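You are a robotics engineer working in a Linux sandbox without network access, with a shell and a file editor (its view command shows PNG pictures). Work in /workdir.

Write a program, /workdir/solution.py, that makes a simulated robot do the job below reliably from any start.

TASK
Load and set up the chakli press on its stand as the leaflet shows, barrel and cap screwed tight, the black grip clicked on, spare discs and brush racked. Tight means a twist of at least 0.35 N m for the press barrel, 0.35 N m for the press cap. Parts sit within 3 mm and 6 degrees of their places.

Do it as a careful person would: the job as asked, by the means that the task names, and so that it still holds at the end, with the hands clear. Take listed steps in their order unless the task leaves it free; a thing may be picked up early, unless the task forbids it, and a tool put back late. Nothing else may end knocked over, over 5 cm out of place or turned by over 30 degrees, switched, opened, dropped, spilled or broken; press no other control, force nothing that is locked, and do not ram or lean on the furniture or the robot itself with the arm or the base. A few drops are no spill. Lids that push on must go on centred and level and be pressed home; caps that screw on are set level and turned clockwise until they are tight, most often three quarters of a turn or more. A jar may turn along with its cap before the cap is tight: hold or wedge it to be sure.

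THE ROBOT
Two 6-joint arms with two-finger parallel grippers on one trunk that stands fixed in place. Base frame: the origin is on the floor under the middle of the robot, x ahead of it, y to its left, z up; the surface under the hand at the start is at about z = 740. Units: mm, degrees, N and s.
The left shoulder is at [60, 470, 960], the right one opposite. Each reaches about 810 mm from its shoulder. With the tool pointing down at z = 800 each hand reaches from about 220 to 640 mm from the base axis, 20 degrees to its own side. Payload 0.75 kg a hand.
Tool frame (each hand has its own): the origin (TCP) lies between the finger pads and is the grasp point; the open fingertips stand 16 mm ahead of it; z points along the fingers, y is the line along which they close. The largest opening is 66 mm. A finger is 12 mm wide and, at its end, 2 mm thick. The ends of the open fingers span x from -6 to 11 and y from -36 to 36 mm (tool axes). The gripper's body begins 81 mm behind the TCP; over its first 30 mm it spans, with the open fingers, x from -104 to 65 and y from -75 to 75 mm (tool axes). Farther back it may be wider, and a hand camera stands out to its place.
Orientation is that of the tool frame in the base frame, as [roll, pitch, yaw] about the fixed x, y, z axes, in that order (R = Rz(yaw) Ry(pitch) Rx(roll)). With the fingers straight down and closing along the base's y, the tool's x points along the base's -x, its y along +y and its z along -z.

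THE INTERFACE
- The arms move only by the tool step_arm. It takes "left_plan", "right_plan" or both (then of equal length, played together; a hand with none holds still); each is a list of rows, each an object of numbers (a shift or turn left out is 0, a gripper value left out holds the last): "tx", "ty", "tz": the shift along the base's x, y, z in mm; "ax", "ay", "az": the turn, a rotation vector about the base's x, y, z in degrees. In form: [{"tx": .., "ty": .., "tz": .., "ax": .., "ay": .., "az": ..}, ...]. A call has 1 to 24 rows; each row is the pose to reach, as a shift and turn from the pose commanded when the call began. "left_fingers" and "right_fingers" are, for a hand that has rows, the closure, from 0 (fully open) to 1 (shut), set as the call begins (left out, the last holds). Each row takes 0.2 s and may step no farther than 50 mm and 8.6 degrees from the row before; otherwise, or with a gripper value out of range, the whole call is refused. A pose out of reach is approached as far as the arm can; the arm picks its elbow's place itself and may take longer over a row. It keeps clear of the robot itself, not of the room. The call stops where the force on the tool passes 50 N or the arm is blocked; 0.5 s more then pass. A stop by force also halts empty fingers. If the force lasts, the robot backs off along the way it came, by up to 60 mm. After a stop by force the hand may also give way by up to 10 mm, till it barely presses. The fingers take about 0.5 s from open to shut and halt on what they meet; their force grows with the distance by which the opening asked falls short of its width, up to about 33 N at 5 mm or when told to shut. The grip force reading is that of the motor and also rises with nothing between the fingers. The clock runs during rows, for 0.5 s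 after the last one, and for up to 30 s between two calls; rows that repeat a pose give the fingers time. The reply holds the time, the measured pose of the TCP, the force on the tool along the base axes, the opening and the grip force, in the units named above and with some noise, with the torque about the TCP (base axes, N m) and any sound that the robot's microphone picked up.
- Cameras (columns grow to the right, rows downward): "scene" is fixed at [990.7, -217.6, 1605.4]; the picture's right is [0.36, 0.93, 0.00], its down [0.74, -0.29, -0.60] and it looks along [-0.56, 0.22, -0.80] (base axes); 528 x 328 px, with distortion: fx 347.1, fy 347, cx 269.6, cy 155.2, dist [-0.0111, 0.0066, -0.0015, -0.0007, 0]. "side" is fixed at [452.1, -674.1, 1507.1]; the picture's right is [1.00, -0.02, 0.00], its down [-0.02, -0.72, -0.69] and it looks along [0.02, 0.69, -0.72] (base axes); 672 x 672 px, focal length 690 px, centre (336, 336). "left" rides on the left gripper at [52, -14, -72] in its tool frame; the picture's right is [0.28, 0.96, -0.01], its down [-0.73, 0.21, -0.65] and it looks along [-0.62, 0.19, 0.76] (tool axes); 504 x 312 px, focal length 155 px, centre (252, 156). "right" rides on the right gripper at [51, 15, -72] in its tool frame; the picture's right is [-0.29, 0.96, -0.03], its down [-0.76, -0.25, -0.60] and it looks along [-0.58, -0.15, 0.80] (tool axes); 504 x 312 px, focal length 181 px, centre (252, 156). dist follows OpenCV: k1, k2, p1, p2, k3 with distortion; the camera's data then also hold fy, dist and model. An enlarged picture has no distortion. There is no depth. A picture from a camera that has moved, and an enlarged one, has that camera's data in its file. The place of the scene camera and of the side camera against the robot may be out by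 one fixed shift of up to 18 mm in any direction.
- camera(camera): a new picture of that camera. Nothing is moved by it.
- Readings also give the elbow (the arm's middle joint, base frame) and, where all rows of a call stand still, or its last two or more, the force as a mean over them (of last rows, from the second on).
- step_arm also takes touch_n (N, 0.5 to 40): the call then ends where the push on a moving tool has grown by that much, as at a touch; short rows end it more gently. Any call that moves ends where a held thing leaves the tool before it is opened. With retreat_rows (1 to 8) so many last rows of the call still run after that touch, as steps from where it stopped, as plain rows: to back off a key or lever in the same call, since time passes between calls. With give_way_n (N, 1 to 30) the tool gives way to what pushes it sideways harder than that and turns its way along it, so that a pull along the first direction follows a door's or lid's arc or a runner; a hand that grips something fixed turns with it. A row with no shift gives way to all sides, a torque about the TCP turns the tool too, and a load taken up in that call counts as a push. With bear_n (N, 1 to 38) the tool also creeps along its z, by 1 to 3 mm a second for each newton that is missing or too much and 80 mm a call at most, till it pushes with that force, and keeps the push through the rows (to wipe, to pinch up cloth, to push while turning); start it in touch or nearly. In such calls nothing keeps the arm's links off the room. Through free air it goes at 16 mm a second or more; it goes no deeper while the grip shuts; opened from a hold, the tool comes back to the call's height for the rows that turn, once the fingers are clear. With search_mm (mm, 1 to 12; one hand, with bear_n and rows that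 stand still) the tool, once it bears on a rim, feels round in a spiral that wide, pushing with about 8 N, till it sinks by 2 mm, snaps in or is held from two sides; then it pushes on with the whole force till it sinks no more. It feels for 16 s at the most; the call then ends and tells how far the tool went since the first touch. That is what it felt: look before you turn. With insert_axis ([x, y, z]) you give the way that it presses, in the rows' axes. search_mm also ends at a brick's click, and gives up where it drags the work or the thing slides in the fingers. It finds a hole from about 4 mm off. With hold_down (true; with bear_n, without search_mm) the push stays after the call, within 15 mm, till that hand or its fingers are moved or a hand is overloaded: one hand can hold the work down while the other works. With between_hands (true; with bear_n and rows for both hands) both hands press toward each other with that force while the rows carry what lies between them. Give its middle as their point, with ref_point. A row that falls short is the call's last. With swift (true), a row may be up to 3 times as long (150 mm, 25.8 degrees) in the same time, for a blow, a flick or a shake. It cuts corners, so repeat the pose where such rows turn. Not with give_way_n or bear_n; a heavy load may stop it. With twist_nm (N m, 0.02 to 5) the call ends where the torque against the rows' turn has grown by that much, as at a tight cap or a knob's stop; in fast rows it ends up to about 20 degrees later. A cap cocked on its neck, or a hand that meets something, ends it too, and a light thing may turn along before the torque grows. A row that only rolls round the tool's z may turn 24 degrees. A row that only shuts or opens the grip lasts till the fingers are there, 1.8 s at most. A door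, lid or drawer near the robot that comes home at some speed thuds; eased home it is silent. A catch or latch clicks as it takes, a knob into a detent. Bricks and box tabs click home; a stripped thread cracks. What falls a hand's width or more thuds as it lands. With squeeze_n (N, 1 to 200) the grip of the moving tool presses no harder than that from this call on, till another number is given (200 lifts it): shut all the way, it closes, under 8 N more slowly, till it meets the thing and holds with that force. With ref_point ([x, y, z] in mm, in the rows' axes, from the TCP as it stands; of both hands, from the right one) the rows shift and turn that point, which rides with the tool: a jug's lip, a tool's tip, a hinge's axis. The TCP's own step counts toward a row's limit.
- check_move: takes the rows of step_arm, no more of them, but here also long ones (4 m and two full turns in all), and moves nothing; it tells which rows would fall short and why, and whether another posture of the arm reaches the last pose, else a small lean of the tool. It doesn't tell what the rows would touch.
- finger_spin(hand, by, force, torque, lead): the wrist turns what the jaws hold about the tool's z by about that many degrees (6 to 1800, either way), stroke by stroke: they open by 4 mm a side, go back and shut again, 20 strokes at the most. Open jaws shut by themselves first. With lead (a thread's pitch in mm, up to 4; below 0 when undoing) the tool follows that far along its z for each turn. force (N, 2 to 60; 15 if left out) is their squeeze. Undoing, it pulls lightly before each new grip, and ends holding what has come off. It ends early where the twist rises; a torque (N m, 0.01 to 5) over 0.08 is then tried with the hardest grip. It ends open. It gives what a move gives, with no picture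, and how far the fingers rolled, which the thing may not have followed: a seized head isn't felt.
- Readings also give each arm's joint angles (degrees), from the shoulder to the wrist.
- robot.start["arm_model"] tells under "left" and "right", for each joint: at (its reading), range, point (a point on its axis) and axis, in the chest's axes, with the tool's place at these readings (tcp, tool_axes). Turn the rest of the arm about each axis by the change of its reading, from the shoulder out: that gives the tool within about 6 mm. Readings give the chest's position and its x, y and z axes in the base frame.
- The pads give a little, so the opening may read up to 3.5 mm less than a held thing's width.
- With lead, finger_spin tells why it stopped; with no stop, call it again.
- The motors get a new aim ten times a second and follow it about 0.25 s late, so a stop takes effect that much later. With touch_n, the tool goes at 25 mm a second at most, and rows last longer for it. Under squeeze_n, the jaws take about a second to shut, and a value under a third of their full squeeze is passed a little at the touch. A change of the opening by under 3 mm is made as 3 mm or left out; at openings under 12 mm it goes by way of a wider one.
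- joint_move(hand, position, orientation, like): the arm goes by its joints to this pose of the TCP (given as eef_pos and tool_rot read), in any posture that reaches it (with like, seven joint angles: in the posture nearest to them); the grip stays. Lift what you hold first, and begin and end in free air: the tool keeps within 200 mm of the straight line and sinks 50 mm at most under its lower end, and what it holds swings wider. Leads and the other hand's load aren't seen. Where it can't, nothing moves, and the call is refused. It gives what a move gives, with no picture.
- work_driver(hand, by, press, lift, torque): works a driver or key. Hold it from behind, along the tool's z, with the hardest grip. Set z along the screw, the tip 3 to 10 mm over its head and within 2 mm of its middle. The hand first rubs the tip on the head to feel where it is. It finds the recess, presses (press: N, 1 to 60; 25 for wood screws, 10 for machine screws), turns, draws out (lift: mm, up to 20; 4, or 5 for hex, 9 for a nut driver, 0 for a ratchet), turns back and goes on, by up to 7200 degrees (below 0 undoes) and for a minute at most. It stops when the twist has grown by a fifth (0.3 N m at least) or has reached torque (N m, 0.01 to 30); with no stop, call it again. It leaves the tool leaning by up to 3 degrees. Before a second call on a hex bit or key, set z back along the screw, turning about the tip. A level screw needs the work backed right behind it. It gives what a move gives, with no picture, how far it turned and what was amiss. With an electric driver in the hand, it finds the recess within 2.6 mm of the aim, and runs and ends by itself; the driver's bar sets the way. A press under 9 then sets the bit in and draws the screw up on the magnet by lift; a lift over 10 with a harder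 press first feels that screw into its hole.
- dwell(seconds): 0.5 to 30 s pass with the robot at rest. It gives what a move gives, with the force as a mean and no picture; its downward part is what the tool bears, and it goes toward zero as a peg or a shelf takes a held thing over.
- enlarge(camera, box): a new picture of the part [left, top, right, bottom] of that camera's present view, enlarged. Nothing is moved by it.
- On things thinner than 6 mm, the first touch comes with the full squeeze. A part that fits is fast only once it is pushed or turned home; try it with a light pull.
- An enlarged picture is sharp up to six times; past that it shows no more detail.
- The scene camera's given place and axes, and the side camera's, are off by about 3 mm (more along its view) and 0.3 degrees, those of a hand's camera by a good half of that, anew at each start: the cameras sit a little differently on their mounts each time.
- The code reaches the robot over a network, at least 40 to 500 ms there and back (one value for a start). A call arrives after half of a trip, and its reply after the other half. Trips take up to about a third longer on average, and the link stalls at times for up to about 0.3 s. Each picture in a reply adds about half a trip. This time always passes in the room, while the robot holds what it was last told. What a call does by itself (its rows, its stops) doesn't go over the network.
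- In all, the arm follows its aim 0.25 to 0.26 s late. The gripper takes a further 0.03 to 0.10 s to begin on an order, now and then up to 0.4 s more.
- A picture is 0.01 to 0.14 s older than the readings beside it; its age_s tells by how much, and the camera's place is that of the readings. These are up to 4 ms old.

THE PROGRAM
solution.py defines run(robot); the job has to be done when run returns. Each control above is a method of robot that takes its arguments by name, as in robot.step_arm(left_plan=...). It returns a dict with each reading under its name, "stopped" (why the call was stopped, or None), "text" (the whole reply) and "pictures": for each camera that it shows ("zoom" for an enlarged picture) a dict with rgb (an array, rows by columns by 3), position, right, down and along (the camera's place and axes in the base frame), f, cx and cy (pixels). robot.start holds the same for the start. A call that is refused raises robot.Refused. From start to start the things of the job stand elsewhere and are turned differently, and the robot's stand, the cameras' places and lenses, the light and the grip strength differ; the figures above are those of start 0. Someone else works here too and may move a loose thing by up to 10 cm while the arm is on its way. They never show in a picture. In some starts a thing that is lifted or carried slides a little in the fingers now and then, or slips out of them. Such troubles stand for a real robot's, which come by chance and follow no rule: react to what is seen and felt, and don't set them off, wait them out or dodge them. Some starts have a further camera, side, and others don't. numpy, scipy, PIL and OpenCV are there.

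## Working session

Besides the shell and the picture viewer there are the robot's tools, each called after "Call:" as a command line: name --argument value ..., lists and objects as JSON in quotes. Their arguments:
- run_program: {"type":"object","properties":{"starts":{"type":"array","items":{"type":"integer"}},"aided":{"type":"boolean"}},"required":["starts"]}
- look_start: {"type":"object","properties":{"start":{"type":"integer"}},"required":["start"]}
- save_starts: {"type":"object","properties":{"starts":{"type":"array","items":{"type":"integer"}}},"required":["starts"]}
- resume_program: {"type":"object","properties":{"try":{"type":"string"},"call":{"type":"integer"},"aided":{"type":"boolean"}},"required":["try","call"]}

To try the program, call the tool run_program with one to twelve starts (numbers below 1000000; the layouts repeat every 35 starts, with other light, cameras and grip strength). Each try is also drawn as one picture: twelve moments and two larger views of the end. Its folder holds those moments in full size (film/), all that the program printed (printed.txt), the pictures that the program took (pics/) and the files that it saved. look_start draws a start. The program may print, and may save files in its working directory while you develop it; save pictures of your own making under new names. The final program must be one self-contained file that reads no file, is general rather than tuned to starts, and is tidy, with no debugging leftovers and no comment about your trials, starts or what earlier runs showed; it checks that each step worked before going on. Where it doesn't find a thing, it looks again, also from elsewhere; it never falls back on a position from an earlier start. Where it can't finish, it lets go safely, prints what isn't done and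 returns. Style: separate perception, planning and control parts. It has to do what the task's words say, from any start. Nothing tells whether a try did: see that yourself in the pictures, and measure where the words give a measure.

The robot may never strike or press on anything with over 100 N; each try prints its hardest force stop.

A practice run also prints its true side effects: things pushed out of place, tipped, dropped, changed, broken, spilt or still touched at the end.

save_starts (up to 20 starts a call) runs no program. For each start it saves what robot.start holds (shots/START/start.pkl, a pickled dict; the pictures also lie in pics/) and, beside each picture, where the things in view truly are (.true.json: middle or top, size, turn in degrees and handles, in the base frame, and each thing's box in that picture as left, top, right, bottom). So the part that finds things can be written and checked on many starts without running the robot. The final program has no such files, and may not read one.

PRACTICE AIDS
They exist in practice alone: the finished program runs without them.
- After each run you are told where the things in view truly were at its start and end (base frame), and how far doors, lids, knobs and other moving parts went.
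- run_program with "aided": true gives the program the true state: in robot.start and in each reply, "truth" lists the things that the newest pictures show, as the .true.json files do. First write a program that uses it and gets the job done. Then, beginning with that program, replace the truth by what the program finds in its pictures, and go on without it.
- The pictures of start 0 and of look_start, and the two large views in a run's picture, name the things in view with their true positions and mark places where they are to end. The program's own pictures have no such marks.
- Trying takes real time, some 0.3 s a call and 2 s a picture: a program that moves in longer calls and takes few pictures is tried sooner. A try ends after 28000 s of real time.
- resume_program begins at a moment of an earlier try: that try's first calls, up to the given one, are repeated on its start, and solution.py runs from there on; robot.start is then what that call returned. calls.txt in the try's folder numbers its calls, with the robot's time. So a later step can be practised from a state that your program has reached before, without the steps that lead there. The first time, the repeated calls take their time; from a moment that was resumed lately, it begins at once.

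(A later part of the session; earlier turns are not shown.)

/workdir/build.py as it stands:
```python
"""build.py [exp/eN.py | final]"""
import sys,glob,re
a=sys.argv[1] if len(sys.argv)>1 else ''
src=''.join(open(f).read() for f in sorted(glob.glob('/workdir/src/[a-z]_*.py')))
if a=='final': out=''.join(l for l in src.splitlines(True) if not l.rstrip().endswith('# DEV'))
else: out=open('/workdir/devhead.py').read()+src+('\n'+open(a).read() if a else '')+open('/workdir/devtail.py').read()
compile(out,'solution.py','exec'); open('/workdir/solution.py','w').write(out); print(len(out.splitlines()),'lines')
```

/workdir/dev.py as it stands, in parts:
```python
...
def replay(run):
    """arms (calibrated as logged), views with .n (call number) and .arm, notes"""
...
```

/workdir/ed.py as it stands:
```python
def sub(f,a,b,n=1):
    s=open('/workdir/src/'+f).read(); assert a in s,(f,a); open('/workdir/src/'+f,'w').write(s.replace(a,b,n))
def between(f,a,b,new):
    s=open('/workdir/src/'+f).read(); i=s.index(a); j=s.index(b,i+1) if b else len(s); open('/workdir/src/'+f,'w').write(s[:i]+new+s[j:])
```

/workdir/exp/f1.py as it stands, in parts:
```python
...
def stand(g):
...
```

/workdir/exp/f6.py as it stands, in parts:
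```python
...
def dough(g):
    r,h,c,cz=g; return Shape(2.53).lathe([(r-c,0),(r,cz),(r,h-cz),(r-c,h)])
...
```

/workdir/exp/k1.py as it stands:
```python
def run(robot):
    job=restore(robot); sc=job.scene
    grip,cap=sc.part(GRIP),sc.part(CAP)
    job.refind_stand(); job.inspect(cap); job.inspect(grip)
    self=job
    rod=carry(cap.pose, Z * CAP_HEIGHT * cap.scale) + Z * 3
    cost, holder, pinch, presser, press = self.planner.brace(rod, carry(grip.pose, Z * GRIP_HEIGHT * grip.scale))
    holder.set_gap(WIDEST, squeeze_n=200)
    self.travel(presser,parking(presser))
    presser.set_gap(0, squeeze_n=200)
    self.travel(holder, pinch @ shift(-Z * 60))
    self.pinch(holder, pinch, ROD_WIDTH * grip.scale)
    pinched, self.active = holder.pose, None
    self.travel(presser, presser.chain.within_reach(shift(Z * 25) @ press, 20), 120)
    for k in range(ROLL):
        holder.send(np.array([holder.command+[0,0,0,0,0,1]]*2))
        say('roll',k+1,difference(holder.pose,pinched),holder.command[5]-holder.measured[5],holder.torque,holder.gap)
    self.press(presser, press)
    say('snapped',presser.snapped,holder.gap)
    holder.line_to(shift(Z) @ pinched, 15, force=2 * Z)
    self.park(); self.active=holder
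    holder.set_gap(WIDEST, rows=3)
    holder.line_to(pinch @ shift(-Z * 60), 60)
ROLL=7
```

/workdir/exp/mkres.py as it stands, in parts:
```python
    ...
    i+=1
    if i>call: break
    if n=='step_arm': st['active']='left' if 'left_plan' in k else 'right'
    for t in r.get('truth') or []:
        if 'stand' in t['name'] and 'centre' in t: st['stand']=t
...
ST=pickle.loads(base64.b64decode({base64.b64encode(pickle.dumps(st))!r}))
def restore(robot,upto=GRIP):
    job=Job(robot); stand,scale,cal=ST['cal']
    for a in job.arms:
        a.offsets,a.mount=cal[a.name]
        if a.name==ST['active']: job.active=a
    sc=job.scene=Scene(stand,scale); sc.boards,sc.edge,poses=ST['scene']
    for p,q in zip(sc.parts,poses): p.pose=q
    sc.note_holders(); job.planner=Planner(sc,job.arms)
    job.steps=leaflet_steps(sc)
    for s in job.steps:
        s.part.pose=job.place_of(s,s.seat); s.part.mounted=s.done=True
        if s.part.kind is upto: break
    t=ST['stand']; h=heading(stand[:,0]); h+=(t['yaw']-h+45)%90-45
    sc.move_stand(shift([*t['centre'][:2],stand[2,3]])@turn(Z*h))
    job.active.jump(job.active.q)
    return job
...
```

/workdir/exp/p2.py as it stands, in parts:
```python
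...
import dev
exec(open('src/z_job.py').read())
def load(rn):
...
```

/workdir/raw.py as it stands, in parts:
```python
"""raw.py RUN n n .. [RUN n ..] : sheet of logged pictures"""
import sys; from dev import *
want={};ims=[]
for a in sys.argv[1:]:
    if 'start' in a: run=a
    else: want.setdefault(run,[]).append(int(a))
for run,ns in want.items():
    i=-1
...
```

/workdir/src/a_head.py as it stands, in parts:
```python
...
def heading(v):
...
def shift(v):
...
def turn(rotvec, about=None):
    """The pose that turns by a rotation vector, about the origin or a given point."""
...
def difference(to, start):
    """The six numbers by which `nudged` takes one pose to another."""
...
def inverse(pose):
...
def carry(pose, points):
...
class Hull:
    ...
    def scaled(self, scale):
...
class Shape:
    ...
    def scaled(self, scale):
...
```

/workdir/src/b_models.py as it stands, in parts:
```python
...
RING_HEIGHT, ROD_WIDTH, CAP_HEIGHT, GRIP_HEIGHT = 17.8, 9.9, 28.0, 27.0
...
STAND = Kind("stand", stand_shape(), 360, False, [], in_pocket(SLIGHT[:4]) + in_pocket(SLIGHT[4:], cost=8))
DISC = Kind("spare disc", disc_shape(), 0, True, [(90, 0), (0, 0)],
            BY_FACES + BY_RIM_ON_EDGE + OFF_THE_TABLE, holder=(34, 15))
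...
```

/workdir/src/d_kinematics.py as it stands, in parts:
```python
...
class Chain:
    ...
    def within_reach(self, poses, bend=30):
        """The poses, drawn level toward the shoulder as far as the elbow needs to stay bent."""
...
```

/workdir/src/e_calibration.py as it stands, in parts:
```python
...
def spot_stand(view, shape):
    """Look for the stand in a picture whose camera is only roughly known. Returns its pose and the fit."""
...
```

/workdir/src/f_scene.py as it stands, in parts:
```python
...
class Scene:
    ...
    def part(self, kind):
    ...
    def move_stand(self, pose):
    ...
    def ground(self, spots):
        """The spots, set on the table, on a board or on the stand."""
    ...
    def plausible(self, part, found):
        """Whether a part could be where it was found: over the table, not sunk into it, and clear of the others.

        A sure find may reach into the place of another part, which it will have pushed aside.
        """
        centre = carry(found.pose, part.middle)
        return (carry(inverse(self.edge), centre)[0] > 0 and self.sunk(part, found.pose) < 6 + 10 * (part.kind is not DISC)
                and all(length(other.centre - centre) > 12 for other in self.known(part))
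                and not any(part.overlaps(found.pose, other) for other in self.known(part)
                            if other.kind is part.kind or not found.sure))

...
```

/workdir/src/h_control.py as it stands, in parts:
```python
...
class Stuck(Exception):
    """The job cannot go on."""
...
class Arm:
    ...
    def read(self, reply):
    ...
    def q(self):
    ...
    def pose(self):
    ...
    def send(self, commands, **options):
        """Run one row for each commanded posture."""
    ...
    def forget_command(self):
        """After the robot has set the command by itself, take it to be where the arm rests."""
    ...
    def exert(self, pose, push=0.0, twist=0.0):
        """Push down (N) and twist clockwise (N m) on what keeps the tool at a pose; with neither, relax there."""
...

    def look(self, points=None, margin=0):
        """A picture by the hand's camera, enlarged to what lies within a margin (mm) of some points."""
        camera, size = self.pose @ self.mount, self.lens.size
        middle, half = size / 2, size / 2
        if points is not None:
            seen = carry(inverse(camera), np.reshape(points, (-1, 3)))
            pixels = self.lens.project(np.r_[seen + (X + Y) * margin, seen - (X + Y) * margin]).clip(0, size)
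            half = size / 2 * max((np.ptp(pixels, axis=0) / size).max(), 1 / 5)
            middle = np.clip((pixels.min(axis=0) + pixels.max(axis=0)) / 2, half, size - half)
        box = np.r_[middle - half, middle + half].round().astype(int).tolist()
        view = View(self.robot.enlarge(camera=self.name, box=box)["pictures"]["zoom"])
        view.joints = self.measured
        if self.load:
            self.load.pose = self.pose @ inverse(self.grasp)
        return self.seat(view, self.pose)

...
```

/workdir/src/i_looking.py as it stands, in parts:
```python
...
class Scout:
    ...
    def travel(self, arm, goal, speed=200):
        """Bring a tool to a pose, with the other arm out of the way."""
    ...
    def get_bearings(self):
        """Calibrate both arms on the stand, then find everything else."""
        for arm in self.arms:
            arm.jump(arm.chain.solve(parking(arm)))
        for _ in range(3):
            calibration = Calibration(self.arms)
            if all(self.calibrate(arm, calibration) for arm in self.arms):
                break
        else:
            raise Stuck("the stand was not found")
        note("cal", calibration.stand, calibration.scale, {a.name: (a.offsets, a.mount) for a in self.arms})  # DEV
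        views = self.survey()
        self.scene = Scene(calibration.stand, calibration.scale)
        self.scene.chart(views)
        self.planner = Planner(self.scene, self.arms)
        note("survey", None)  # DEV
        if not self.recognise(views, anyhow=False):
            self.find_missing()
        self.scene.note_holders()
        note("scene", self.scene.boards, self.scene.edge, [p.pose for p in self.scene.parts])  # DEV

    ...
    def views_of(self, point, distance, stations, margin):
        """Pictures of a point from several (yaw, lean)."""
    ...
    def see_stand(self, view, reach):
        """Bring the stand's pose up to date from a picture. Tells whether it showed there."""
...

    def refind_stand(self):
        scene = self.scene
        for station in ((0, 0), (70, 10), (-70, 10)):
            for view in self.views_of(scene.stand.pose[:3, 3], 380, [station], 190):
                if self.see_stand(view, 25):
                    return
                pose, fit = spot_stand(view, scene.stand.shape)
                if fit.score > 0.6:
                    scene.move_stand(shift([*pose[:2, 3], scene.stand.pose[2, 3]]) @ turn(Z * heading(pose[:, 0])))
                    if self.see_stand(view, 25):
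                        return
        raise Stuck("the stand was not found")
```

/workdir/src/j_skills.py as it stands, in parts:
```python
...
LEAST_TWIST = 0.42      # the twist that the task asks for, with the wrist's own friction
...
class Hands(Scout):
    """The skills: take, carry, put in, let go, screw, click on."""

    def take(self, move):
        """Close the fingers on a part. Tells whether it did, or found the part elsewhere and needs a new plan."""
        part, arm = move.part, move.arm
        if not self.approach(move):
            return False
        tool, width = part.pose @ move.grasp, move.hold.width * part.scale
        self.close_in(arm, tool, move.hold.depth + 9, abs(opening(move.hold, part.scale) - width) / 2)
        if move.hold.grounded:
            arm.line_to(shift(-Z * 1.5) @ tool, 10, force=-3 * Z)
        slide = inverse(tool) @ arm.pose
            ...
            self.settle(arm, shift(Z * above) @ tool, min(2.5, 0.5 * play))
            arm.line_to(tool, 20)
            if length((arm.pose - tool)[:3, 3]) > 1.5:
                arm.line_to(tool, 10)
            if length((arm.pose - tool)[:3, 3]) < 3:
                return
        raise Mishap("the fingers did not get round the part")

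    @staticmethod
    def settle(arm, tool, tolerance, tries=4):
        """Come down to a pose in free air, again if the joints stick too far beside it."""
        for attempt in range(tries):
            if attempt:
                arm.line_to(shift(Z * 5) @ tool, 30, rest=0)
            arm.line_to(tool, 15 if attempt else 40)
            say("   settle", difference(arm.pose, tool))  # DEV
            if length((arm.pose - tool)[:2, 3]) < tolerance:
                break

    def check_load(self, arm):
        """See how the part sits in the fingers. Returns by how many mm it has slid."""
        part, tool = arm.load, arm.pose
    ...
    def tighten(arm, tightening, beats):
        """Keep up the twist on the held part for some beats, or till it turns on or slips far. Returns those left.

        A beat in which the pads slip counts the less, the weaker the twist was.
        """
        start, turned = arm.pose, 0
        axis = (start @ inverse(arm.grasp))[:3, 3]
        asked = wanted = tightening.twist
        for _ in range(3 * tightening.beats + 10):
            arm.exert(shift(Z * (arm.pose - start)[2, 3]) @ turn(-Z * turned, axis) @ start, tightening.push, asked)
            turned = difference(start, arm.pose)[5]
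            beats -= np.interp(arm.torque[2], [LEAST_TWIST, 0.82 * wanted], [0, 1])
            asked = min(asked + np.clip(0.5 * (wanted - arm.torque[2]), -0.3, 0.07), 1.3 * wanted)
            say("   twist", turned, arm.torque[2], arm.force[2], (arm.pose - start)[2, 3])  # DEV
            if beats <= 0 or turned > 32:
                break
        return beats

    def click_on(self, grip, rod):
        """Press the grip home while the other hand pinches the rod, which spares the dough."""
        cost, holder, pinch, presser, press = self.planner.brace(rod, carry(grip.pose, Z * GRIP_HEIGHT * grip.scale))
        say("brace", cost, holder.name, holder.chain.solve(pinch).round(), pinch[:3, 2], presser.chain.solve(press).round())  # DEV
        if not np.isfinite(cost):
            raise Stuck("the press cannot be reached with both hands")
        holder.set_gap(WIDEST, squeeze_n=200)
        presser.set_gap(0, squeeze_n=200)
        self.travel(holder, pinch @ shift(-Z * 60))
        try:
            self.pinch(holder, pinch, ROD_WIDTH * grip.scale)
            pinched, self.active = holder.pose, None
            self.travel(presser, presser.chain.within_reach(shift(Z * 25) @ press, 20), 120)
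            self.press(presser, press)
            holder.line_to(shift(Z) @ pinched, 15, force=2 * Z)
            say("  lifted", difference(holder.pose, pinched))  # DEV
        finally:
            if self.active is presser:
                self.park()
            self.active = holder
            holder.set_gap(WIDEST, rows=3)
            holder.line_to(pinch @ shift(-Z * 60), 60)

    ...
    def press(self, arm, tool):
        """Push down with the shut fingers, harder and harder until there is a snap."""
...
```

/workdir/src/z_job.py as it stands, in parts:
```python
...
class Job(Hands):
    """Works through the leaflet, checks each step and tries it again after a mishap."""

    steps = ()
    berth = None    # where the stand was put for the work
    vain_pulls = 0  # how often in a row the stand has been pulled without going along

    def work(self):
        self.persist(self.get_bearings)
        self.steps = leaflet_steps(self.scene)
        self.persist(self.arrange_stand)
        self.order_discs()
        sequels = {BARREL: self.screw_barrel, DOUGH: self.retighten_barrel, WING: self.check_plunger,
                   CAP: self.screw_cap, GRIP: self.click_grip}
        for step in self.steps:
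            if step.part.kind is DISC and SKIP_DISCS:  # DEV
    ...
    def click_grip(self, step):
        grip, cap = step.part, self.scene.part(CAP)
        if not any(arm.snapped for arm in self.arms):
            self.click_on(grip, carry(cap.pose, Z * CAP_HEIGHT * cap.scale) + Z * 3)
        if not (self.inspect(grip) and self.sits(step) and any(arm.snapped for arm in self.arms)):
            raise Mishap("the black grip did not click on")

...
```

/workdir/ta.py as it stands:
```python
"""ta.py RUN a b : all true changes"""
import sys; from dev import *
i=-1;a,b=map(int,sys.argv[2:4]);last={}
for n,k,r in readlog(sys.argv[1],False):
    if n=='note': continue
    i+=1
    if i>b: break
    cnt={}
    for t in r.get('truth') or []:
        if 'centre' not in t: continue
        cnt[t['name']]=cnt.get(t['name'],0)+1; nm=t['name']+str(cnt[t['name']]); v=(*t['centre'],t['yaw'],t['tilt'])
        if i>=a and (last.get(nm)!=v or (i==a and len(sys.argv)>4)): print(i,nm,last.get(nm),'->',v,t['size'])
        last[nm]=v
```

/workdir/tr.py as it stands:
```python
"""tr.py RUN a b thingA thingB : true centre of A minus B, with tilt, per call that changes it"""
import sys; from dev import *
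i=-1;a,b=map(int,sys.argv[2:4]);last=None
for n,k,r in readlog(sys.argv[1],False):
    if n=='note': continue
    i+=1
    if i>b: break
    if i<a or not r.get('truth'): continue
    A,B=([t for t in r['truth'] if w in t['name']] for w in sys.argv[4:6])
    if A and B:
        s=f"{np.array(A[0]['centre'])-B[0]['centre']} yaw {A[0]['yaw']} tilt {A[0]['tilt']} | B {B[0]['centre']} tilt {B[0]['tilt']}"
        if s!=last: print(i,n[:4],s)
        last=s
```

```bash
cd /workdir && python - <<'E'
s=open('exp/mkres.py').read()
s=s.replace("    if i>call: break\n","""    if i>call: break
    if i==0: st['start']={**{a:b for a,b in r.items() if a not in('truth','text')},'pictures':{c:{**r['pictures'][c],'rgb':None} for c in('left','right')}}
""")
s=s.replace("    job=Job(robot); stand","""    for p in ST['start']['pictures'].values(): p['rgb']=np.zeros((312,504,3),np.uint8)
    robot.start=ST['start']; now=robot.dwell(seconds=0.5)
    job=Job(robot); stand""").replace("        a.offsets,a.mount=cal[a.name]\n","        a.offsets,a.mount=cal[a.name]; a.read(now); a.forget_command()\n")
open('exp/mkres.py','w').write(s)
E
sed -n 26,34p dev.py; python exp/mkres.py 040_start128 807 exp/k1.py && python build.py exp/res.py
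```

```text
def readlog(run,pics=True):
    if not os.path.isdir(run): run=glob.glob(f'/workdir/runs/{run}')[0]
    f=open(run+'/log.pkl','rb')
    while True:
        try: n,k,r=pickle.load(f)
        except Exception: return
        if n!='note' and pics:
            for p in (r.get('pictures') or {}).values(): p['rgb']=cv2.imdecode(np.frombuffer(p['rgb'],np.uint8),1)
        yield n,k,r
{'name': 'press stand', 'centre': [415.0, -92.0, 769.0], 'size': [205.0, 153.0, 47.0], 'yaw': -165.0, 'tilt': 0, 'foot_top_z': [746.0, 793.0]} right [528.14 -96.7  772.18] -174.81687920786095
2812 lines
```

Call:
resume_program --try "040_start128" --call 807 --aided true

```text
start 128: the program ran to its end; ended at 1496 s after 49 calls; force stops 0; side effects: none; picture: runs/042_start128/film.png
truly, at the start (base frame, mm): press stand middle [525.0, -94.0, 769.0], turned -174.0 degrees; steel press disc middle [432.0, -389.0, 781.0], turned 79.0 degrees; steel press disc middle [462.0, -395.0, 781.0], turned 79.0 degrees; steel press disc middle [492.0, -400.0, 781.0], turned 79.0 degrees; steel press disc middle [522.0, -406.0, 781.0], turned 79.0 degrees; steel press disc middle [552.0, -412.0, 781.0], turned 79.0 degrees; steel press disc middle [582.0, -417.0, 781.0], turned 79.0 degrees; six sided press ring middle [566.0, 129.0, 767.0], turned 71.0 degrees; brass star disc middle [405.0, -290.0, 769.0], turned -103.0 degrees; dough roll middle [466.0, 309.0, 787.0], turned -79.0 degrees; press plunger middle [549.0, 328.0, 803.0], turned 44.0 degrees; steel wing grip middle [361.0, 231.0, 768.0], turned 67.0 degrees; blue disc brush middle [576.0, -337.0, 802.0], turned 104.0 degrees; press barrel middle [636.0, 282.0, 781.0], turned 33.0 degrees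; press cap middle [510.0, 37.0, 760.0], turned 94.0 degrees; black palm grip middle [495.0, -316.0, 772.0], turned -18.0 degrees
truly, at the end (base frame, mm): press stand middle [415.0, -92.0, 769.0], turned -165.0 degrees; steel press disc middle [495.0, -118.0, 781.0], turned 104.0 degrees; steel press disc middle [468.0, -128.0, 781.0], turned 105.0 degrees; steel press disc middle [441.0, -134.0, 781.0], turned 104.0 degrees; steel press disc middle [412.0, -140.0, 781.0], turned 105.0 degrees; steel press disc middle [386.0, -150.0, 781.0], turned 105.0 degrees; steel press disc middle [357.0, -155.0, 781.0], turned 105.0 degrees; six sided press ring middle [407.0, -63.0, 775.0], turned 13.0 degrees; press plunger middle [407.0, -63.0, 878.0], turned 45.0 degrees; steel wing grip middle [407.0, -63.0, 849.0], turned -163.0 degrees; blue disc brush middle [576.0, -337.0, 802.0], turned 104.0 degrees; press barrel middle [407.0, -63.0, 819.0], turned 149.0 degrees; press cap middle [407.0, -63.0, 866.0], turned 158.0 degrees; black palm grip middle [407.0, -63.0, 923.0], turned -3.0 degrees; press parts board middle [465.0, 216.0, 756.0], turned -98.0 degrees; napkin middle [461.0, -783.0, 760.0], its own corners [[502.0, -730.0, 746.0], [538.0, -811.0, 765.0], [503.0, -890.0, 746.0], [343.0, -720.0, 746.0]], 38% lying open
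```

```bash
cd /workdir && cut -c1-170 runs/042_start128/log.txt; python tr.py 042_start128 0 60 palm plunger
```

```text
[4 1420s cpu1]   see stand 0.72 [237] [ 3.09 -2.74 -0.28 -1.18]
[6 1423s cpu1]   see stand 0.64 [127] [-0.41  0.72 -0.31 -0.05]
[9 1429s cpu1]   see cap 0.77 972 [-0.06  0.26 -0.14] [-0.26 -0.53 -0.02]
[11 1430s cpu1]   see stand 0.78 [126] [1.04 0.13 0.07 0.01]
[14 1436s cpu1]   see black grip 0.9 495 [-1.54  0.36  0.72] [-0.26 -0.28 -0.03]
[22 1454s cpu1]    pinch [ 0.59 -0.1   0.02]
[23 1456s cpu1]    pinched 8.9 [ 0.09 -0.15  0.17]
[27 1464s cpu1] roll 1 [0.02 0.03 0.1  0.13 0.39 0.05] 0.48 [-0.13 -0.02 -0.03] 8.9
[28 1465s cpu1] roll 2 [ 0.51 -0.09  0.11  0.27  1.1   0.33] 0.77 [ 0.01 -0.09 -0.25] 8.9
[29 1466s cpu1] roll 3 [ 0.56 -0.24  0.22  0.37  1.64  0.4 ] 1.18 [-0.13 -0.16 -0.04] 8.9
[30 1467s cpu1] roll 4 [ 0.74 -0.24  0.34  0.57  2.39  0.51] 1.29 [-0.08 -0.22  0.05] 9.2
[31 1468s cpu1] roll 5 [ 1.08 -0.42  0.44  0.7   3.2   0.8 ] 1.51 [-0.02 -0.21 -0.21] 9.2
[32 1469s cpu1] roll 6 [ 1.18 -0.5   0.56  0.78  3.7   0.92] 2.01 [-0.01 -0.29  0.08] 9.2
[33 1470s cpu1] roll 7 [ 1.17 -0.49  0.54  0.9   4.19  1.  ] 2.5 [-0.03 -0.36  0.11] 9.2
[34 1472s cpu1]    settle [-0.35 -0.14  1.   -0.22 -0.02 -0.02]
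[36 1475s cpu1]    press 4 3.8 [-0.23 -0.41  1.44]
[37 1476s cpu1]    press 7 1.8 [-0.77 -0.96  1.45]
[38 1477s cpu1]    press 10 11.0 [-0.67 -0.88  1.24]
[39 1478s cpu1]    press 13 9.5 [-0.68 -0.66  1.01]
[40 1479s cpu1]    press 16 13.2 [-0.84 -0.55  0.9 ]
[41 1480s cpu1]    press 19 20.7 [-0.72 -0.52  0.69]
[42 1481s cpu1]    press 22 24.9 [-0.96 -0.36  0.42]
[43 1482s cpu1] SOUND heard: snap
[43 1482s cpu1]    press 25 23.0 [-1.22 -0.6  -1.87]
[45 1486s cpu1] snapped True 9.2
[49 1496s cpu1] END mem 125
0 star [ 0.  0. 46.] yaw -5.0 tilt 0 | B [407.0, -63.0, 876.0] tilt 0
5 step [ 0. -1. 46.] yaw -5.0 tilt 0 | B [407.0, -62.0, 877.0] tilt 0
8 step [ 0. -1. 46.] yaw -5.0 tilt 0 | B [407.0, -62.0, 878.0] tilt 0
23 step [ 0.  0. 46.] yaw -3.0 tilt 0 | B [408.0, -63.0, 878.0] tilt 0
26 step [ 1.  0. 46.] yaw -3.0 tilt 0 | B [407.0, -63.0, 878.0] tilt 0
27 step [ 0.  0. 46.] yaw -3.0 tilt 1 | B [408.0, -63.0, 878.0] tilt 1
28 step [ 1.  0. 46.] yaw -3.0 tilt 1 | B [408.0, -63.0, 878.0] tilt 1
29 step [ 1.  0. 46.] yaw -2.0 tilt 1 | B [408.0, -63.0, 878.0] tilt 1
30 step [ 2.  0. 45.] yaw -2.0 tilt 2 | B [408.0, -63.0, 879.0] tilt 2
31 step [ 2. -1. 45.] yaw -2.0 tilt 3 | B [408.0, -63.0, 879.0] tilt 3
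32 step [ 3. -1. 46.] yaw -2.0 tilt 3 | B [408.0, -63.0, 879.0] tilt 3
35 step [ 3.  0. 46.] yaw -2.0 tilt 3 | B [408.0, -63.0, 879.0] tilt 3
37 step [ 3. -1. 46.] yaw -2.0 tilt 3 | B [408.0, -63.0, 879.0] tilt 3
38 step [ 3. -1. 45.] yaw -2.0 tilt 3 | B [408.0, -63.0, 879.0] tilt 3
40 step [ 2.  0. 46.] yaw -2.0 tilt 2 | B [408.0, -63.0, 878.0] tilt 3
43 step [ 2.  0. 44.] yaw -2.0 tilt 2 | B [408.0, -63.0, 877.0] tilt 3
44 step [ 2.  0. 44.] yaw -2.0 tilt 3 | B [408.0, -63.0, 877.0] tilt 3
45 step [ 2. -1. 45.] yaw -2.0 tilt 3 | B [408.0, -63.0, 877.0] tilt 3
46 step [ 0.  0. 44.] yaw -3.0 tilt 0 | B [407.0, -63.0, 880.0] tilt 0
48 step [ 0.  0. 45.] yaw -3.0 tilt 0 | B [407.0, -63.0, 878.0] tilt 0
```

```bash
cd /workdir && python ta.py 042_start128 22 49 | grep -v "plunger\|palm" | cut -c1-140 | head -30; ./lg 040_start105 | grep -n "twist\|stroke\|stand\|MISHAP" | tail -40 | cut -c1-150
```

```text
103:259 see stand 0.86 [145] [-0.1 -0.8 0.6 -0.0]
108:270 see stand 0.8 [246] [0.21 -1.6 0.1 -0.5]
120:285 see stand 0.8 [149] [-0.15 0.5 -0.2 -0.0]
125:296 see stand 0.7 [214] [0.15 -0.4 -0.2 -0.0]
137:311 see stand 0.84 [126] [0.8 0.7 1.2 -0.1]
142:322 see stand 0.75 [182] [-1.1 -0.6 -1.1 -0.0]
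154:337 see stand 0.78 [131] [0.0 -0.1 -0.2 -0.0]
159:348 see stand 0.72 [170] [-0.3 0.3 0.0 0.0]
182:430 see stand 0.83 [83] [0.2 -0.2 0.8 -0.1]
189:443 see stand 0.67 [105] [-0.3 0.1 -0.9 0.0]
201:461 see stand 0.64 [143] [1.2 -0.0 0.2 0.1]
209:478 see stand 0.71 [177] [-0.2 -0.7 0.5 -0.1]
221:493 see stand 0.59 [133] [-0.1 -0.4 -0.3 0.1]
224:501 see stand 0.68 [192] [0.1 0.4 0.4 0.0]
244:537 see stand 0.5 [67] [0.6 1.34 0.2 0.1]
245:542 see stand 0.68 [352] [-1.1 0.2 -0.2 -0.]
252:565 see stand 0.74 [192] [0.5 0.4 0.1 -0.1]
261:580 stroke barrel right 280 279.34 28
262:585 see stand 0.78 [140] [-0.4 -1.3 0.1 -0.6]
268:598 stroke barrel right 280 279.27 28
269:603 see stand 0.78 [140] [-0.6 -0.6 -0.0 -0.3]
276:614 twist 3.83 0.2 13.7 -0.86
277:615 twist 6.15 0.4 15.8 -1.34
278:616 twist 7.95 0.6 15.5 -1.33
279:617 twist 9.34 0.7 14.5 -1.44
280:618 twist 10.34 0.8 17.2 -1.45
281:619 twist 11.15 0.8 17.5 -1.44
282:620 twist 14.05 0.6 15.5 -1.54
283:621 twist 16.83 0.6 13.7 -1.56
284:622 twist 20.04 0.5 16.3 -1.45
285:623 twist 22.77 0.6 16.3 -1.39
286:624 twist 26.0 0.57 16.4 -1.49
287:625 twist 28.74 0.6 15.3 -1.37
288:626 twist 31.58 0.6 15.5 -1.4
289:627 twist 34.48 0.6 15.0 -1.52
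290:627 stroke barrel right 280 129.87 19.43
292:633 see stand 0.08 [250] [6.1 1.8 0.9 -0.1]
293:635 see stand 0.16 [346] [-5.2 -26.5 0.4 -4.0]
294:637 see stand 0.09 [415] [7.2 22.6 -0.7 -1.0]
295:639 see stand 0.17 [349] [-28.5 -11.9 0.7 5.4]Traceback (most recent call last):
  File "/workdir/ta.py", line 11, in <module>
    cnt[t['name']]=cnt.get(t['name'],0)+1; nm=t['name']+str(cnt[t['name']]); v=(*t['centre'],t['yaw'],t['tilt'])
                                                                                             ~^^^^^^^
KeyError: 'yaw'
```

```bash
cd /workdir && cat exp/g4.py exp/g5.py | head -70; sed -n 67,90p dev.py; grep -n "^def viewpoint" -A16 src/g_planning.py
```

```text
"""offline recognition on the first survey of logged aided runs"""
import sys; sys.path.insert(0,'/workdir')
import dev
from dev import *
NAMES={'spare disc':'steel','ring':'ring','star disc':'star','barrel':'barrel','dough':'dough','plunger':'plunger','wing grip':'wing','cap':'cap','black grip':'black','brush':'brush'}
def survey(run):
    V=[];cal=None;T=None
    for n,k,r in readlog(run,False):
        if n=='note':
            if k=='cal': cal=r
            if k=='survey': break
            continue
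        if n=='start':
            for p in r['pictures'].values(): p['rgb']=cv2.imdecode(np.frombuffer(p['rgb'],np.uint8),1)
            rb=Stub(); rb.start=r; A={h:Arm(rb,h) for h in('left','right')}; T=r.get('truth')
        if 'left_eef_pos' in r: last=r
        if n=='enlarge' and cal:
            p=r['pictures']['zoom']; p['rgb']=cv2.imdecode(np.frombuffer(p['rgb'],np.uint8),1)
            a=A[k['camera']]; a.read(last); v=View(p); v.arm=a; v.joints=a.measured; v.gap=a.gap; V.append(v)
    for h,a in A.items(): a.offsets,a.mount=cal[2][h]
    if T is None:
        import tru; T=tru.load(int(run.split('start')[1])%35)
    return [seat(v) for v in V],cal[0],cal[1],T
for run in sys.argv[1:]:
    SV,stand,scale,T=survey(run); dev.say=lambda *a:0
    sc=Scene(stand,scale); sc.chart(SV); t1=time.process_time()
    off=[t for t in T if t['name']=='press stand'][0]['centre']-sc.stand.centre
    wrong=lambda p:min([length(t['centre']-off-p.centre) for t in T if NAMES[p.name] in t['name']],default=0)>14
    class S_(Scout):
        def __init__(s): s.scene=sc; s.mir=[]; s.n=0
        def confirm(s,p,a):
            s.n+=1
            if wrong(p): s.mir.append((p.name,p.centre.astype(int))); p.pose=None
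            return []
    s=S_(); s.recognise(SV,False)
    print(run[5:],f'{time.process_time()-t1:.0f}s','doubt',s.n,'mirages',*s.mir,'BAD' if (bad:=[p.name for p in sc.parts if p.pose is None or wrong(p)]) else '',*bad,flush=True)
"""rank of the true discs among the guesses of the first survey"""
import sys; sys.path.insert(0,'/workdir')
runs=sys.argv[1:]; sys.argv[1:]=[]
exec(open('/workdir/exp/g4.py').read())
for run in runs:
    SV,stand,scale,T=survey(run); dev.say=lambda *a:0
    sc=Scene(stand,scale); sc.chart(SV); part=sc.parts[0]
    off=[t for t in T if t['name']=='press stand'][0]['centre']-sc.stand.centre
    C=[np.array(t['centre'])-off for t in T if 'steel press disc' in t['name']]
    spots=sc.ground(grid(220,720,-600,620,5)); sparse=part.shape.thinned(100)
    G=sorted([(score, shift(spots[row, column]) @ pose) for pose in part.ways_to_lie(90) for score,row,column in summits(vote(SV,sparse,pose,spots,5,160),3,34)],key=lambda g:-g[0])
    tried=[]
    for s,pose in G:
        if all(length(carry(pose-p,part.middle))>12.5 or part.offset(pose,p)[1]>25 for _,p in tried): tried.append((s,pose))
    out=[]
    for c in C:
        r=[(i,s,p) for i,(s,p) in enumerate(tried) if length(carry(p,part.middle)-c)<9]
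        if r:
            i,s,p=r[0]; ch=best_views(part,p,SV); f=match(part,p,ch,[5,5,4,6,6,12],[7,4,2.5,1.5],part.screens(p),(1,1,0))
            out.append(f'#{i}:{s:.2f} e{length(carry(p,part.middle)-c):.0f}>{length(carry(f.pose,part.middle)-c):.0f} {f.score:.2f} ec{echo(part,f.pose,ch):.2f}')
        else: out.append('none')
    print(run[5:],*out,sep=' | ',flush=True)
    if os.environ.get('PIC'):
        c=C[int(os.environ['PIC'])]; ims=[]
        for v in SV:
            m=v.project(carry(inverse(v.pose),c))
            if v.contains(m): ims.append(cv2.warpAffine(v.rgb,np.array([[1,0,100-m[0]],[0,1,100-m[1]]])*1.6,(320,320),flags=cv2.INTER_CUBIC))
        sheet(ims,4)
def replay(run):
    """arms (calibrated as logged), views with .n (call number) and .arm, notes"""
    V=[];N={};i=-1
    for n,k,r in readlog(run):
        if n=='note': N.setdefault(k,[]).append((i,*r)); continue
        i+=1
        if n=='start': rb=Stub(); rb.start=r; A={h:Arm(rb,h) for h in('left','right')}; N['start']=r
        if 'left_eef_pos' in r: last=r
        if n=='enlarge' and k['camera'] in A:
            a=A[k['camera']]; a.read(last); v=View(r['pictures']['zoom']); v.arm=a; v.joints=a.measured; v.gap=a.gap; v.n=i; v.truth=r.get('truth'); V.append(v)
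    for h,a in A.items(): a.offsets,a.mount=N['cal'][0][3][h]
    return A,[seat(v) for v in V],N
366:def viewpoint(arm, point, distance, yaw=0.0, lean=0.0):
367-    """A pose of the tool from which its camera sees a point; it leans outward as far as the arm's reach asks."""
368-    outward = turn(Z * heading(point - arm.chain.shoulder))
369-    poses = np.array([shift(point) @ outward @ turn(-Y * (lean + more)) @ turn(Z * yaw) @ DOWN
370-                      @ shift(-arm.mount[:3, 3] - SIGHT * distance) for more in range(-15, 70, 3)])
371-    costs = arm.chain.strain(arm.chain.solve(poses)) + np.abs(np.arange(-15, 70, 3)) / 6
372-    return poses[costs.argmin()] if np.isfinite(costs.min()) else None
373-
374-
375-def parking(arm):
376-    outward = turn(Z * 20 * arm.side)
377-    return shift(arm.chain.shoulder + carry(outward, [300, 0, 40])) @ outward @ DOWN
378-
379-
380-def backed_off(arm, tool, distance):
381-    """A pose of the tool drawn back from another, between straight up and straight back."""
382-    return arm.chain.within_reach(shift(unit(0.5 * Z - tool[:3, 2]) * distance) @ tool, 24)
```

```bash
cd /workdir && sed -i "s/if 'centre' not in t: continue/if 'yaw' not in t or 'centre' not in t: continue/" ta.py && python ta.py 042_start128 22 49 | grep -v "plunger\|palm" | cut -c1-120 | head -20; python ta.py 040_start105 614 640 | grep "stand" | cut -c1-120; python raw.py 040_start105 633 635 637 639
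```

```text
28 steel wing grip1 (407.0, -63.0, 848.0, -164.0, 0) -> (407.0, -63.0, 849.0, -164.0, 0) [127.0, 61.0, 6.0]
31 steel wing grip1 (407.0, -63.0, 849.0, -164.0, 0) -> (408.0, -63.0, 849.0, -164.0, 0) [127.0, 61.0, 6.0]
31 press barrel1 (407.0, -62.0, 819.0, 148.0, 0) -> (407.0, -63.0, 819.0, 148.0, 0) [57.0, 57.0, 90.0]
31 press cap1 (407.0, -62.0, 866.0, 157.0, 0) -> (407.0, -63.0, 866.0, 157.0, 0) [57.0, 57.0, 29.0]
32 press cap1 (407.0, -63.0, 866.0, 157.0, 0) -> (407.0, -63.0, 866.0, 158.0, 0) [57.0, 57.0, 29.0]
33 six sided press ring1 (407.0, -62.0, 775.0, 12.0, 0) -> (407.0, -62.0, 775.0, 13.0, 0) [59.0, 68.0, 18.0]
33 press cap1 (407.0, -63.0, 866.0, 158.0, 0) -> (408.0, -63.0, 866.0, 158.0, 0) [57.0, 57.0, 29.0]
37 six sided press ring1 (407.0, -62.0, 775.0, 13.0, 0) -> (407.0, -63.0, 775.0, 13.0, 0) [59.0, 68.0, 18.0]
38 six sided press ring1 (407.0, -63.0, 775.0, 13.0, 0) -> (407.0, -62.0, 775.0, 13.0, 0) [59.0, 68.0, 18.0]
38 press cap1 (408.0, -63.0, 866.0, 158.0, 0) -> (407.0, -63.0, 866.0, 158.0, 0) [57.0, 57.0, 29.0]
39 six sided press ring1 (407.0, -62.0, 775.0, 13.0, 0) -> (407.0, -63.0, 775.0, 13.0, 0) [59.0, 68.0, 18.0]
39 steel wing grip1 (408.0, -63.0, 849.0, -164.0, 0) -> (407.0, -63.0, 849.0, -164.0, 0) [127.0, 61.0, 6.0]
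40 steel wing grip1 (407.0, -63.0, 849.0, -164.0, 0) -> (407.0, -63.0, 848.0, -164.0, 0) [127.0, 61.0, 6.0]
40 press barrel1 (407.0, -63.0, 819.0, 148.0, 0) -> (407.0, -63.0, 819.0, 149.0, 0) [57.0, 57.0, 90.0]
41 steel wing grip1 (407.0, -63.0, 848.0, -164.0, 0) -> (407.0, -63.0, 848.0, -163.0, 0) [127.0, 61.0, 6.0]
42 six sided press ring1 (407.0, -63.0, 775.0, 13.0, 0) -> (407.0, -62.0, 775.0, 13.0, 0) [59.0, 68.0, 18.0]
42 press barrel1 (407.0, -63.0, 819.0, 149.0, 0) -> (407.0, -62.0, 819.0, 149.0, 0) [57.0, 57.0, 90.0]
42 press cap1 (407.0, -63.0, 866.0, 158.0, 0) -> (407.0, -62.0, 866.0, 158.0, 0) [57.0, 57.0, 29.0]
44 steel wing grip1 (407.0, -63.0, 848.0, -163.0, 0) -> (407.0, -63.0, 849.0, -163.0, 0) [127.0, 61.0, 6.0]
44 press barrel1 (407.0, -62.0, 819.0, 149.0, 0) -> (407.0, -63.0, 819.0, 149.0, 0) [57.0, 57.0, 90.0]
620 press stand1 (443.0, -52.0, 763.0, 9.0, 0) -> (446.0, -53.0, 763.0, 6.0, 0) [202.0, 151.0, 46.0]
621 press stand1 (446.0, -53.0, 763.0, 6.0, 0) -> (447.0, -52.0, 763.0, 4.0, 0) [202.0, 151.0, 46.0]
622 press stand1 (447.0, -52.0, 763.0, 4.0, 0) -> (450.0, -54.0, 763.0, 1.0, 0) [202.0, 151.0, 46.0]
623 press stand1 (450.0, -54.0, 763.0, 1.0, 0) -> (451.0, -53.0, 763.0, -2.0, 0) [202.0, 151.0, 46.0]
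624 press stand1 (451.0, -53.0, 763.0, -2.0, 0) -> (453.0, -55.0, 763.0, -5.0, 0) [202.0, 151.0, 46.0]
625 press stand1 (453.0, -55.0, 763.0, -5.0, 0) -> (455.0, -55.0, 763.0, -8.0, 0) [202.0, 151.0, 46.0]
626 press stand1 (455.0, -55.0, 763.0, -8.0, 0) -> (456.0, -55.0, 763.0, -10.0, 0) [202.0, 151.0, 46.0]
627 press stand1 (456.0, -55.0, 763.0, -10.0, 0) -> (457.0, -55.0, 763.0, -13.0, 0) [202.0, 151.0, 46.0]
```

View /workdir/v/a.jpg

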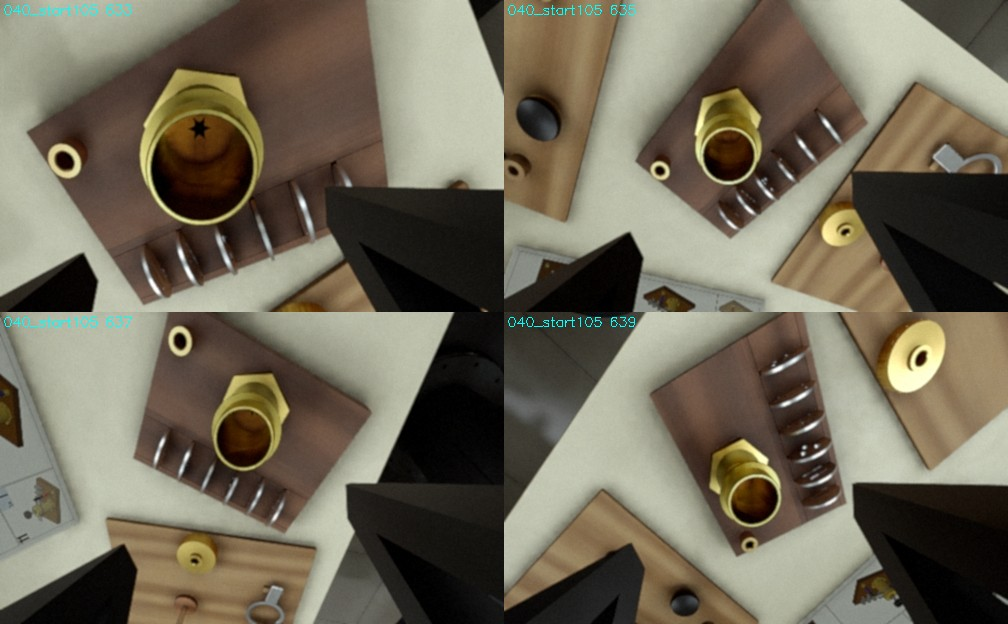

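```bash
cd /workdir && sed -n 160,207p src/b_models.py; cat > exp/s5.py <<'E'
import sys; sys.path.insert(0,'/workdir')
from dev import *
A,V,N=replay('040_start105'); scale=N['cal'][0][2]
for v in V:
    if v.n in (542,635,637,639):
        t=time.process_time(); pose,fit=spot_stand(v,STAND.shape.scaled(scale)); print(v.n,pose[:3,3],heading(pose[:,0]),fit.score,fit.counts,time.process_time()-t)
E
python exp/s5.py
```

```text
    holder: tuple = (0, 0)      # radius and height of the room taken by what it is first found on
    ragged: float = 0.0         # the share of its outline that is too rough to match in a close picture


SLIGHT, WIDE, STEEP = (0, 8, 16, 24, 32, 40), range(0, 91, 10), range(50, 91, 10)
ALL_ROUND = range(52, 173, 12)      # the leans for a part that has fallen over
BY_FACES = holds((13, 0, 1.2), 2.4, 8, [0], [Z], -X)
BY_RIM = holds((0, 0, 1.2), 45, 2.5, SLIGHT)
BY_RIM_ON_EDGE = holds((0, 0, 1.2), 45, 1.5, STEEP, cost=8)
OFF_THE_TABLE = low_holds((0, 0, 0), 45, (0, 36, 42, 48))
BY_PIN = holds((0, 0, 80), 6.9, 4.5, (0, 10, 20))     # the fingertips can bear on the shoulder of the plunger's rod
BESIDE_WINGS = level(50, 70, 90, 110, 130)

STAND = Kind("stand", stand_shape(), 360, False, [], in_pocket(SLIGHT[:4]) + in_pocket(SLIGHT[4:], cost=8))
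DISC = Kind("spare disc", disc_shape(), 0, True, [(90, 0), (0, 0)],
            BY_FACES + BY_RIM_ON_EDGE + OFF_THE_TABLE, holder=(34, 15))
RING = Kind("ring", ring_shape(), 60, False, [(0, 0), (90, 0)],
            holds((0, 0, 14), 58, 4, SLIGHT, [X]) + holds((0, 0, 9), 58, 3, ALL_ROUND, [X], cost=4))
STAR = Kind("star disc", star_shape(), 0, True, [(0, 9), (0, 0)],
            BY_RIM + BY_RIM_ON_EDGE + OFF_THE_TABLE, holder=(14, 6))
BARREL = Kind("barrel", barrel_shape(), 0, False, [(86, 0), (0, 0)],
              holds((0, 0, 81), 47.5, 7, SLIGHT[:4]) + holds((0, 0, 34), 47.5, 10, range(50, 131, 10)))
DOUGH = Kind("dough", dough_shape(), 0, True, [(0, 0), (90, 0)], holds((0, 0, 48), 36, 6, WIDE), soft=True)
PLUNGER = Kind("plunger", plunger_shape(), 0, False, [(0, 0), (102, 0)],
               holds((0, 0, 62), ROD_WIDTH, 9, SLIGHT) + holds((0, 0, 42), ROD_WIDTH, 5, STEEP))
WING = Kind("wing grip", wing_shape(), 180, True, [(0, 8), (0, 0)],
            holds((0, 0, 3), 60, 5, SLIGHT, BESIDE_WINGS) + low_holds((0, 0, 0), 60, SLIGHT, BESIDE_WINGS), holder=(62, 3))
CAP = Kind("cap", cap_shape(), 0, False, [(0, 0), (90, 0)],
           holds((0, 0, 10), 56, 6, SLIGHT) + holds((0, 0, 10), 56, 4, ALL_ROUND, cost=4))
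GRIP = Kind("black grip", grip_shape(), 0, False, [(0, 0), (81, 0)],
            holds((0, 0, 16), 42, 8, SLIGHT) + holds((0, 0, 16), 42, 6, ALL_ROUND, cost=4))
BRUSH = Kind("brush", brush_shape(), 0, False, [(0, 0), (88, 0)],
             holds((0, 0, 72), 14, 8, SLIGHT) + holds((0, 0, 42), 9.8, 3, STEEP), holder=(32, 21), ragged=0.1)


@dataclass
class Tightening:
    """How a thread is done up: the holds, the twist (N m), the push (N) that keeps the stand from turning along."""
    holds: list
    twist: float
    push: float
    beats: int      # how long the twist is kept up, since a thread that meets its seat goes on yielding


BY_NECK, BY_SKIRT = holds((-2, 0, 73.5), 47.5, 0, (0, 10, 20)), holds((-2, 0, 4.5), 56, 0, (0, 10, 20))
BARREL_HOME, BARREL_AGAIN = Tightening(BY_NECK, 0.9, 14, 28), Tightening(BY_NECK, 0.85, 14, 8)
CAP_HOME = Tightening(BY_SKIRT, 0.65, 7, 5)     # less than the barrel's twist, which would turn with the wing grip
LEAD = 2.0
542 [449.67 -55.35 763.47] 8.973008677253306 0.5570431690832356 [495] 1.8544662899999997
635 [462.79 -60.31 763.88] -13.963766162079898 0.45547775163876764 [503] 1.6090687499999996
637 [463.16 -60.09 763.74] -14.081747112360539 0.4875511997209401 [494] 1.7409217689999998
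639 [463.61 -59.88 763.41] -14.225410245020727 0.5206601618242431 [475] 1.6147851600000003
```

```bash
cd /workdir && cat > e.py <<'E'
from ed import *
between('i_looking.py','    def refind_stand(self):','        raise Stuck("the stand was not found")\n' if False else '@@@','') if False else None
s=open('src/i_looking.py').read()
i=s.index('    def refind_stand(self):')
s=s[:i]+'''    def refind_stand(self):
        """Find the stand from afar. Its outline is the same both ways round, so it is taken to have turned the least."""
        scene, before = self.scene, self.scene.stand.pose
        for station in ((0, 0), (70, 10), (-70, 10)):
            for view in self.views_of(before[:3, 3], 380, [station], 190):
                if self.see_stand(view, 25):
                    return
                change = inverse(before) @ spot_stand(view, scene.stand.shape)[0]
                scene.move_stand(before @ shift([*change[:2, 3], 0]) @ turn(Z * ((heading(change[:, 0]) + 90) % 180 - 90)))
                if self.see_stand(view, 25):
                    return
                scene.move_stand(before)
        raise Stuck("the stand was not found")
'''
open('src/i_looking.py','w').write(s)

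sub('f_scene.py','''        A sure find may reach into the place of another part, which it will have pushed aside.
        """
        centre = carry(found.pose, part.middle)
''','''        A sure find may reach into the place of another part, which it will have pushed aside.
        """
        centre = carry(found.pose, part.middle)
        if part.kind is DISC and abs(found.pose[2, 2]) < 0.3 and self.ground(centre[None])[0, 2] > self.table + 20:
            return False    # an empty slot of the stand looks like a disc seen edge on
''')

sub('j_skills.py','''    @staticmethod
    def tighten(arm, tightening, beats):
        """Keep up the twist on the held part for some beats, or till it turns on or slips far. Returns those left.

        A beat in which the pads slip counts the less, the weaker the twist was.
        """''','''    def tighten(self, arm, tightening, beats):
        """Keep up the twist on the held part for some beats, or till it turns on or slips far. Returns those left.

        A beat counts the less, the weaker the twist was. Where the pads or the stand slip, the hand bears down harder.
        """''')
sub('j_skills.py','''            arm.exert(shift(Z * (arm.pose - start)[2, 3]) @ turn(-Z * turned, axis) @ start, tightening.push, asked)
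            turned = difference(start, arm.pose)[5]
''','''            here = shift(Z * (arm.pose - start)[2, 3]) @ turn(-Z * turned, axis) @ start
            arm.exert(here, self.bearing * tightening.push, asked)
            before, turned = turned, difference(start, arm.pose)[5]
            if turned > max(before + 2.2, 10) and arm.torque[2] > LEAST_TWIST:
                self.bearing = min(self.bearing + 0.35, 1.7)
''')
sub('j_skills.py','''    """The skills: take, carry, put in, let go, screw, click on."""
''','''    """The skills: take, carry, put in, let go, screw, click on."""

    bearing = 1.0   # how many times harder than usual a hand has to bear down on what it tightens
''')
sub('j_skills.py','''    def click_on(self, grip, rod):
        """Press the grip home while the other hand pinches the rod, which spares the dough."""
''','''    def click_on(self, grip, rod, cant):
        """Press the grip home while the other hand pinches the rod, which spares the dough.

        With the wrist canted by some degrees, the rod also binds in the cap and bears more than the pinch alone.
        """
''')
sub('j_skills.py','''            self.travel(presser, presser.chain.within_reach(shift(Z * 25) @ press, 20), 120)
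            self.press(presser, press)
''','''            self.travel(presser, presser.chain.within_reach(shift(Z * 25) @ press, 20), 120)
            holder.roll(-cant * np.sign(holder.q[5]))
            self.press(presser, press)
''')
sub('h_control.py','''    def look(self, points=None, margin=0):''','''    def roll(self, angle):
        """Turn the wrist's command alone, slowly."""
        return self.send(self.command + np.outer(np.linspace(0, angle, 2 + int(abs(angle))), np.eye(6)[5]))

    def look(self, points=None, margin=0):''')
sub('z_job.py','''    vain_pulls = 0  # how often in a row the stand has been pulled without going along
''','''    vain_pulls = 0  # how often in a row the stand has been pulled without going along
    cant = 0        # of the hand that pinches the rod, at the next try to click the grip on
''')
sub('z_job.py','''            self.click_on(grip, carry(cap.pose, Z * CAP_HEIGHT * cap.scale) + Z * 3)
''','''            self.click_on(grip, carry(cap.pose, Z * CAP_HEIGHT * cap.scale) + Z * 3, self.cant)
            self.cant = np.clip(self.cant + 1.5, 7, 11)
''')
E
python e.py && python build.py && python lint.py && python exp/g4.py runs/040_start105 runs/040_start128 runs/038_start5
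```

```text
2783 lines
040_start105 20s doubt 10 mirages BAD spare disc
040_start128 16s doubt 7 mirages 
038_start5 17s doubt 8 mirages 
```

```bash
cd /workdir && PIC=0 python exp/g5.py runs/040_start105
```

```text
040_start105 | #2:0.61 e7>7 0.53 ec0.12 | #1:0.61 e8>7 0.50 ec0.24 | #9:0.54 e8>7 0.43 ec0.19 | #74:0.40 e9>9 0.19 ec0.14 | #12:0.52 e4>8 0.47 ec0.18 | #0:0.65 e9>8 0.54 ec0.13
```

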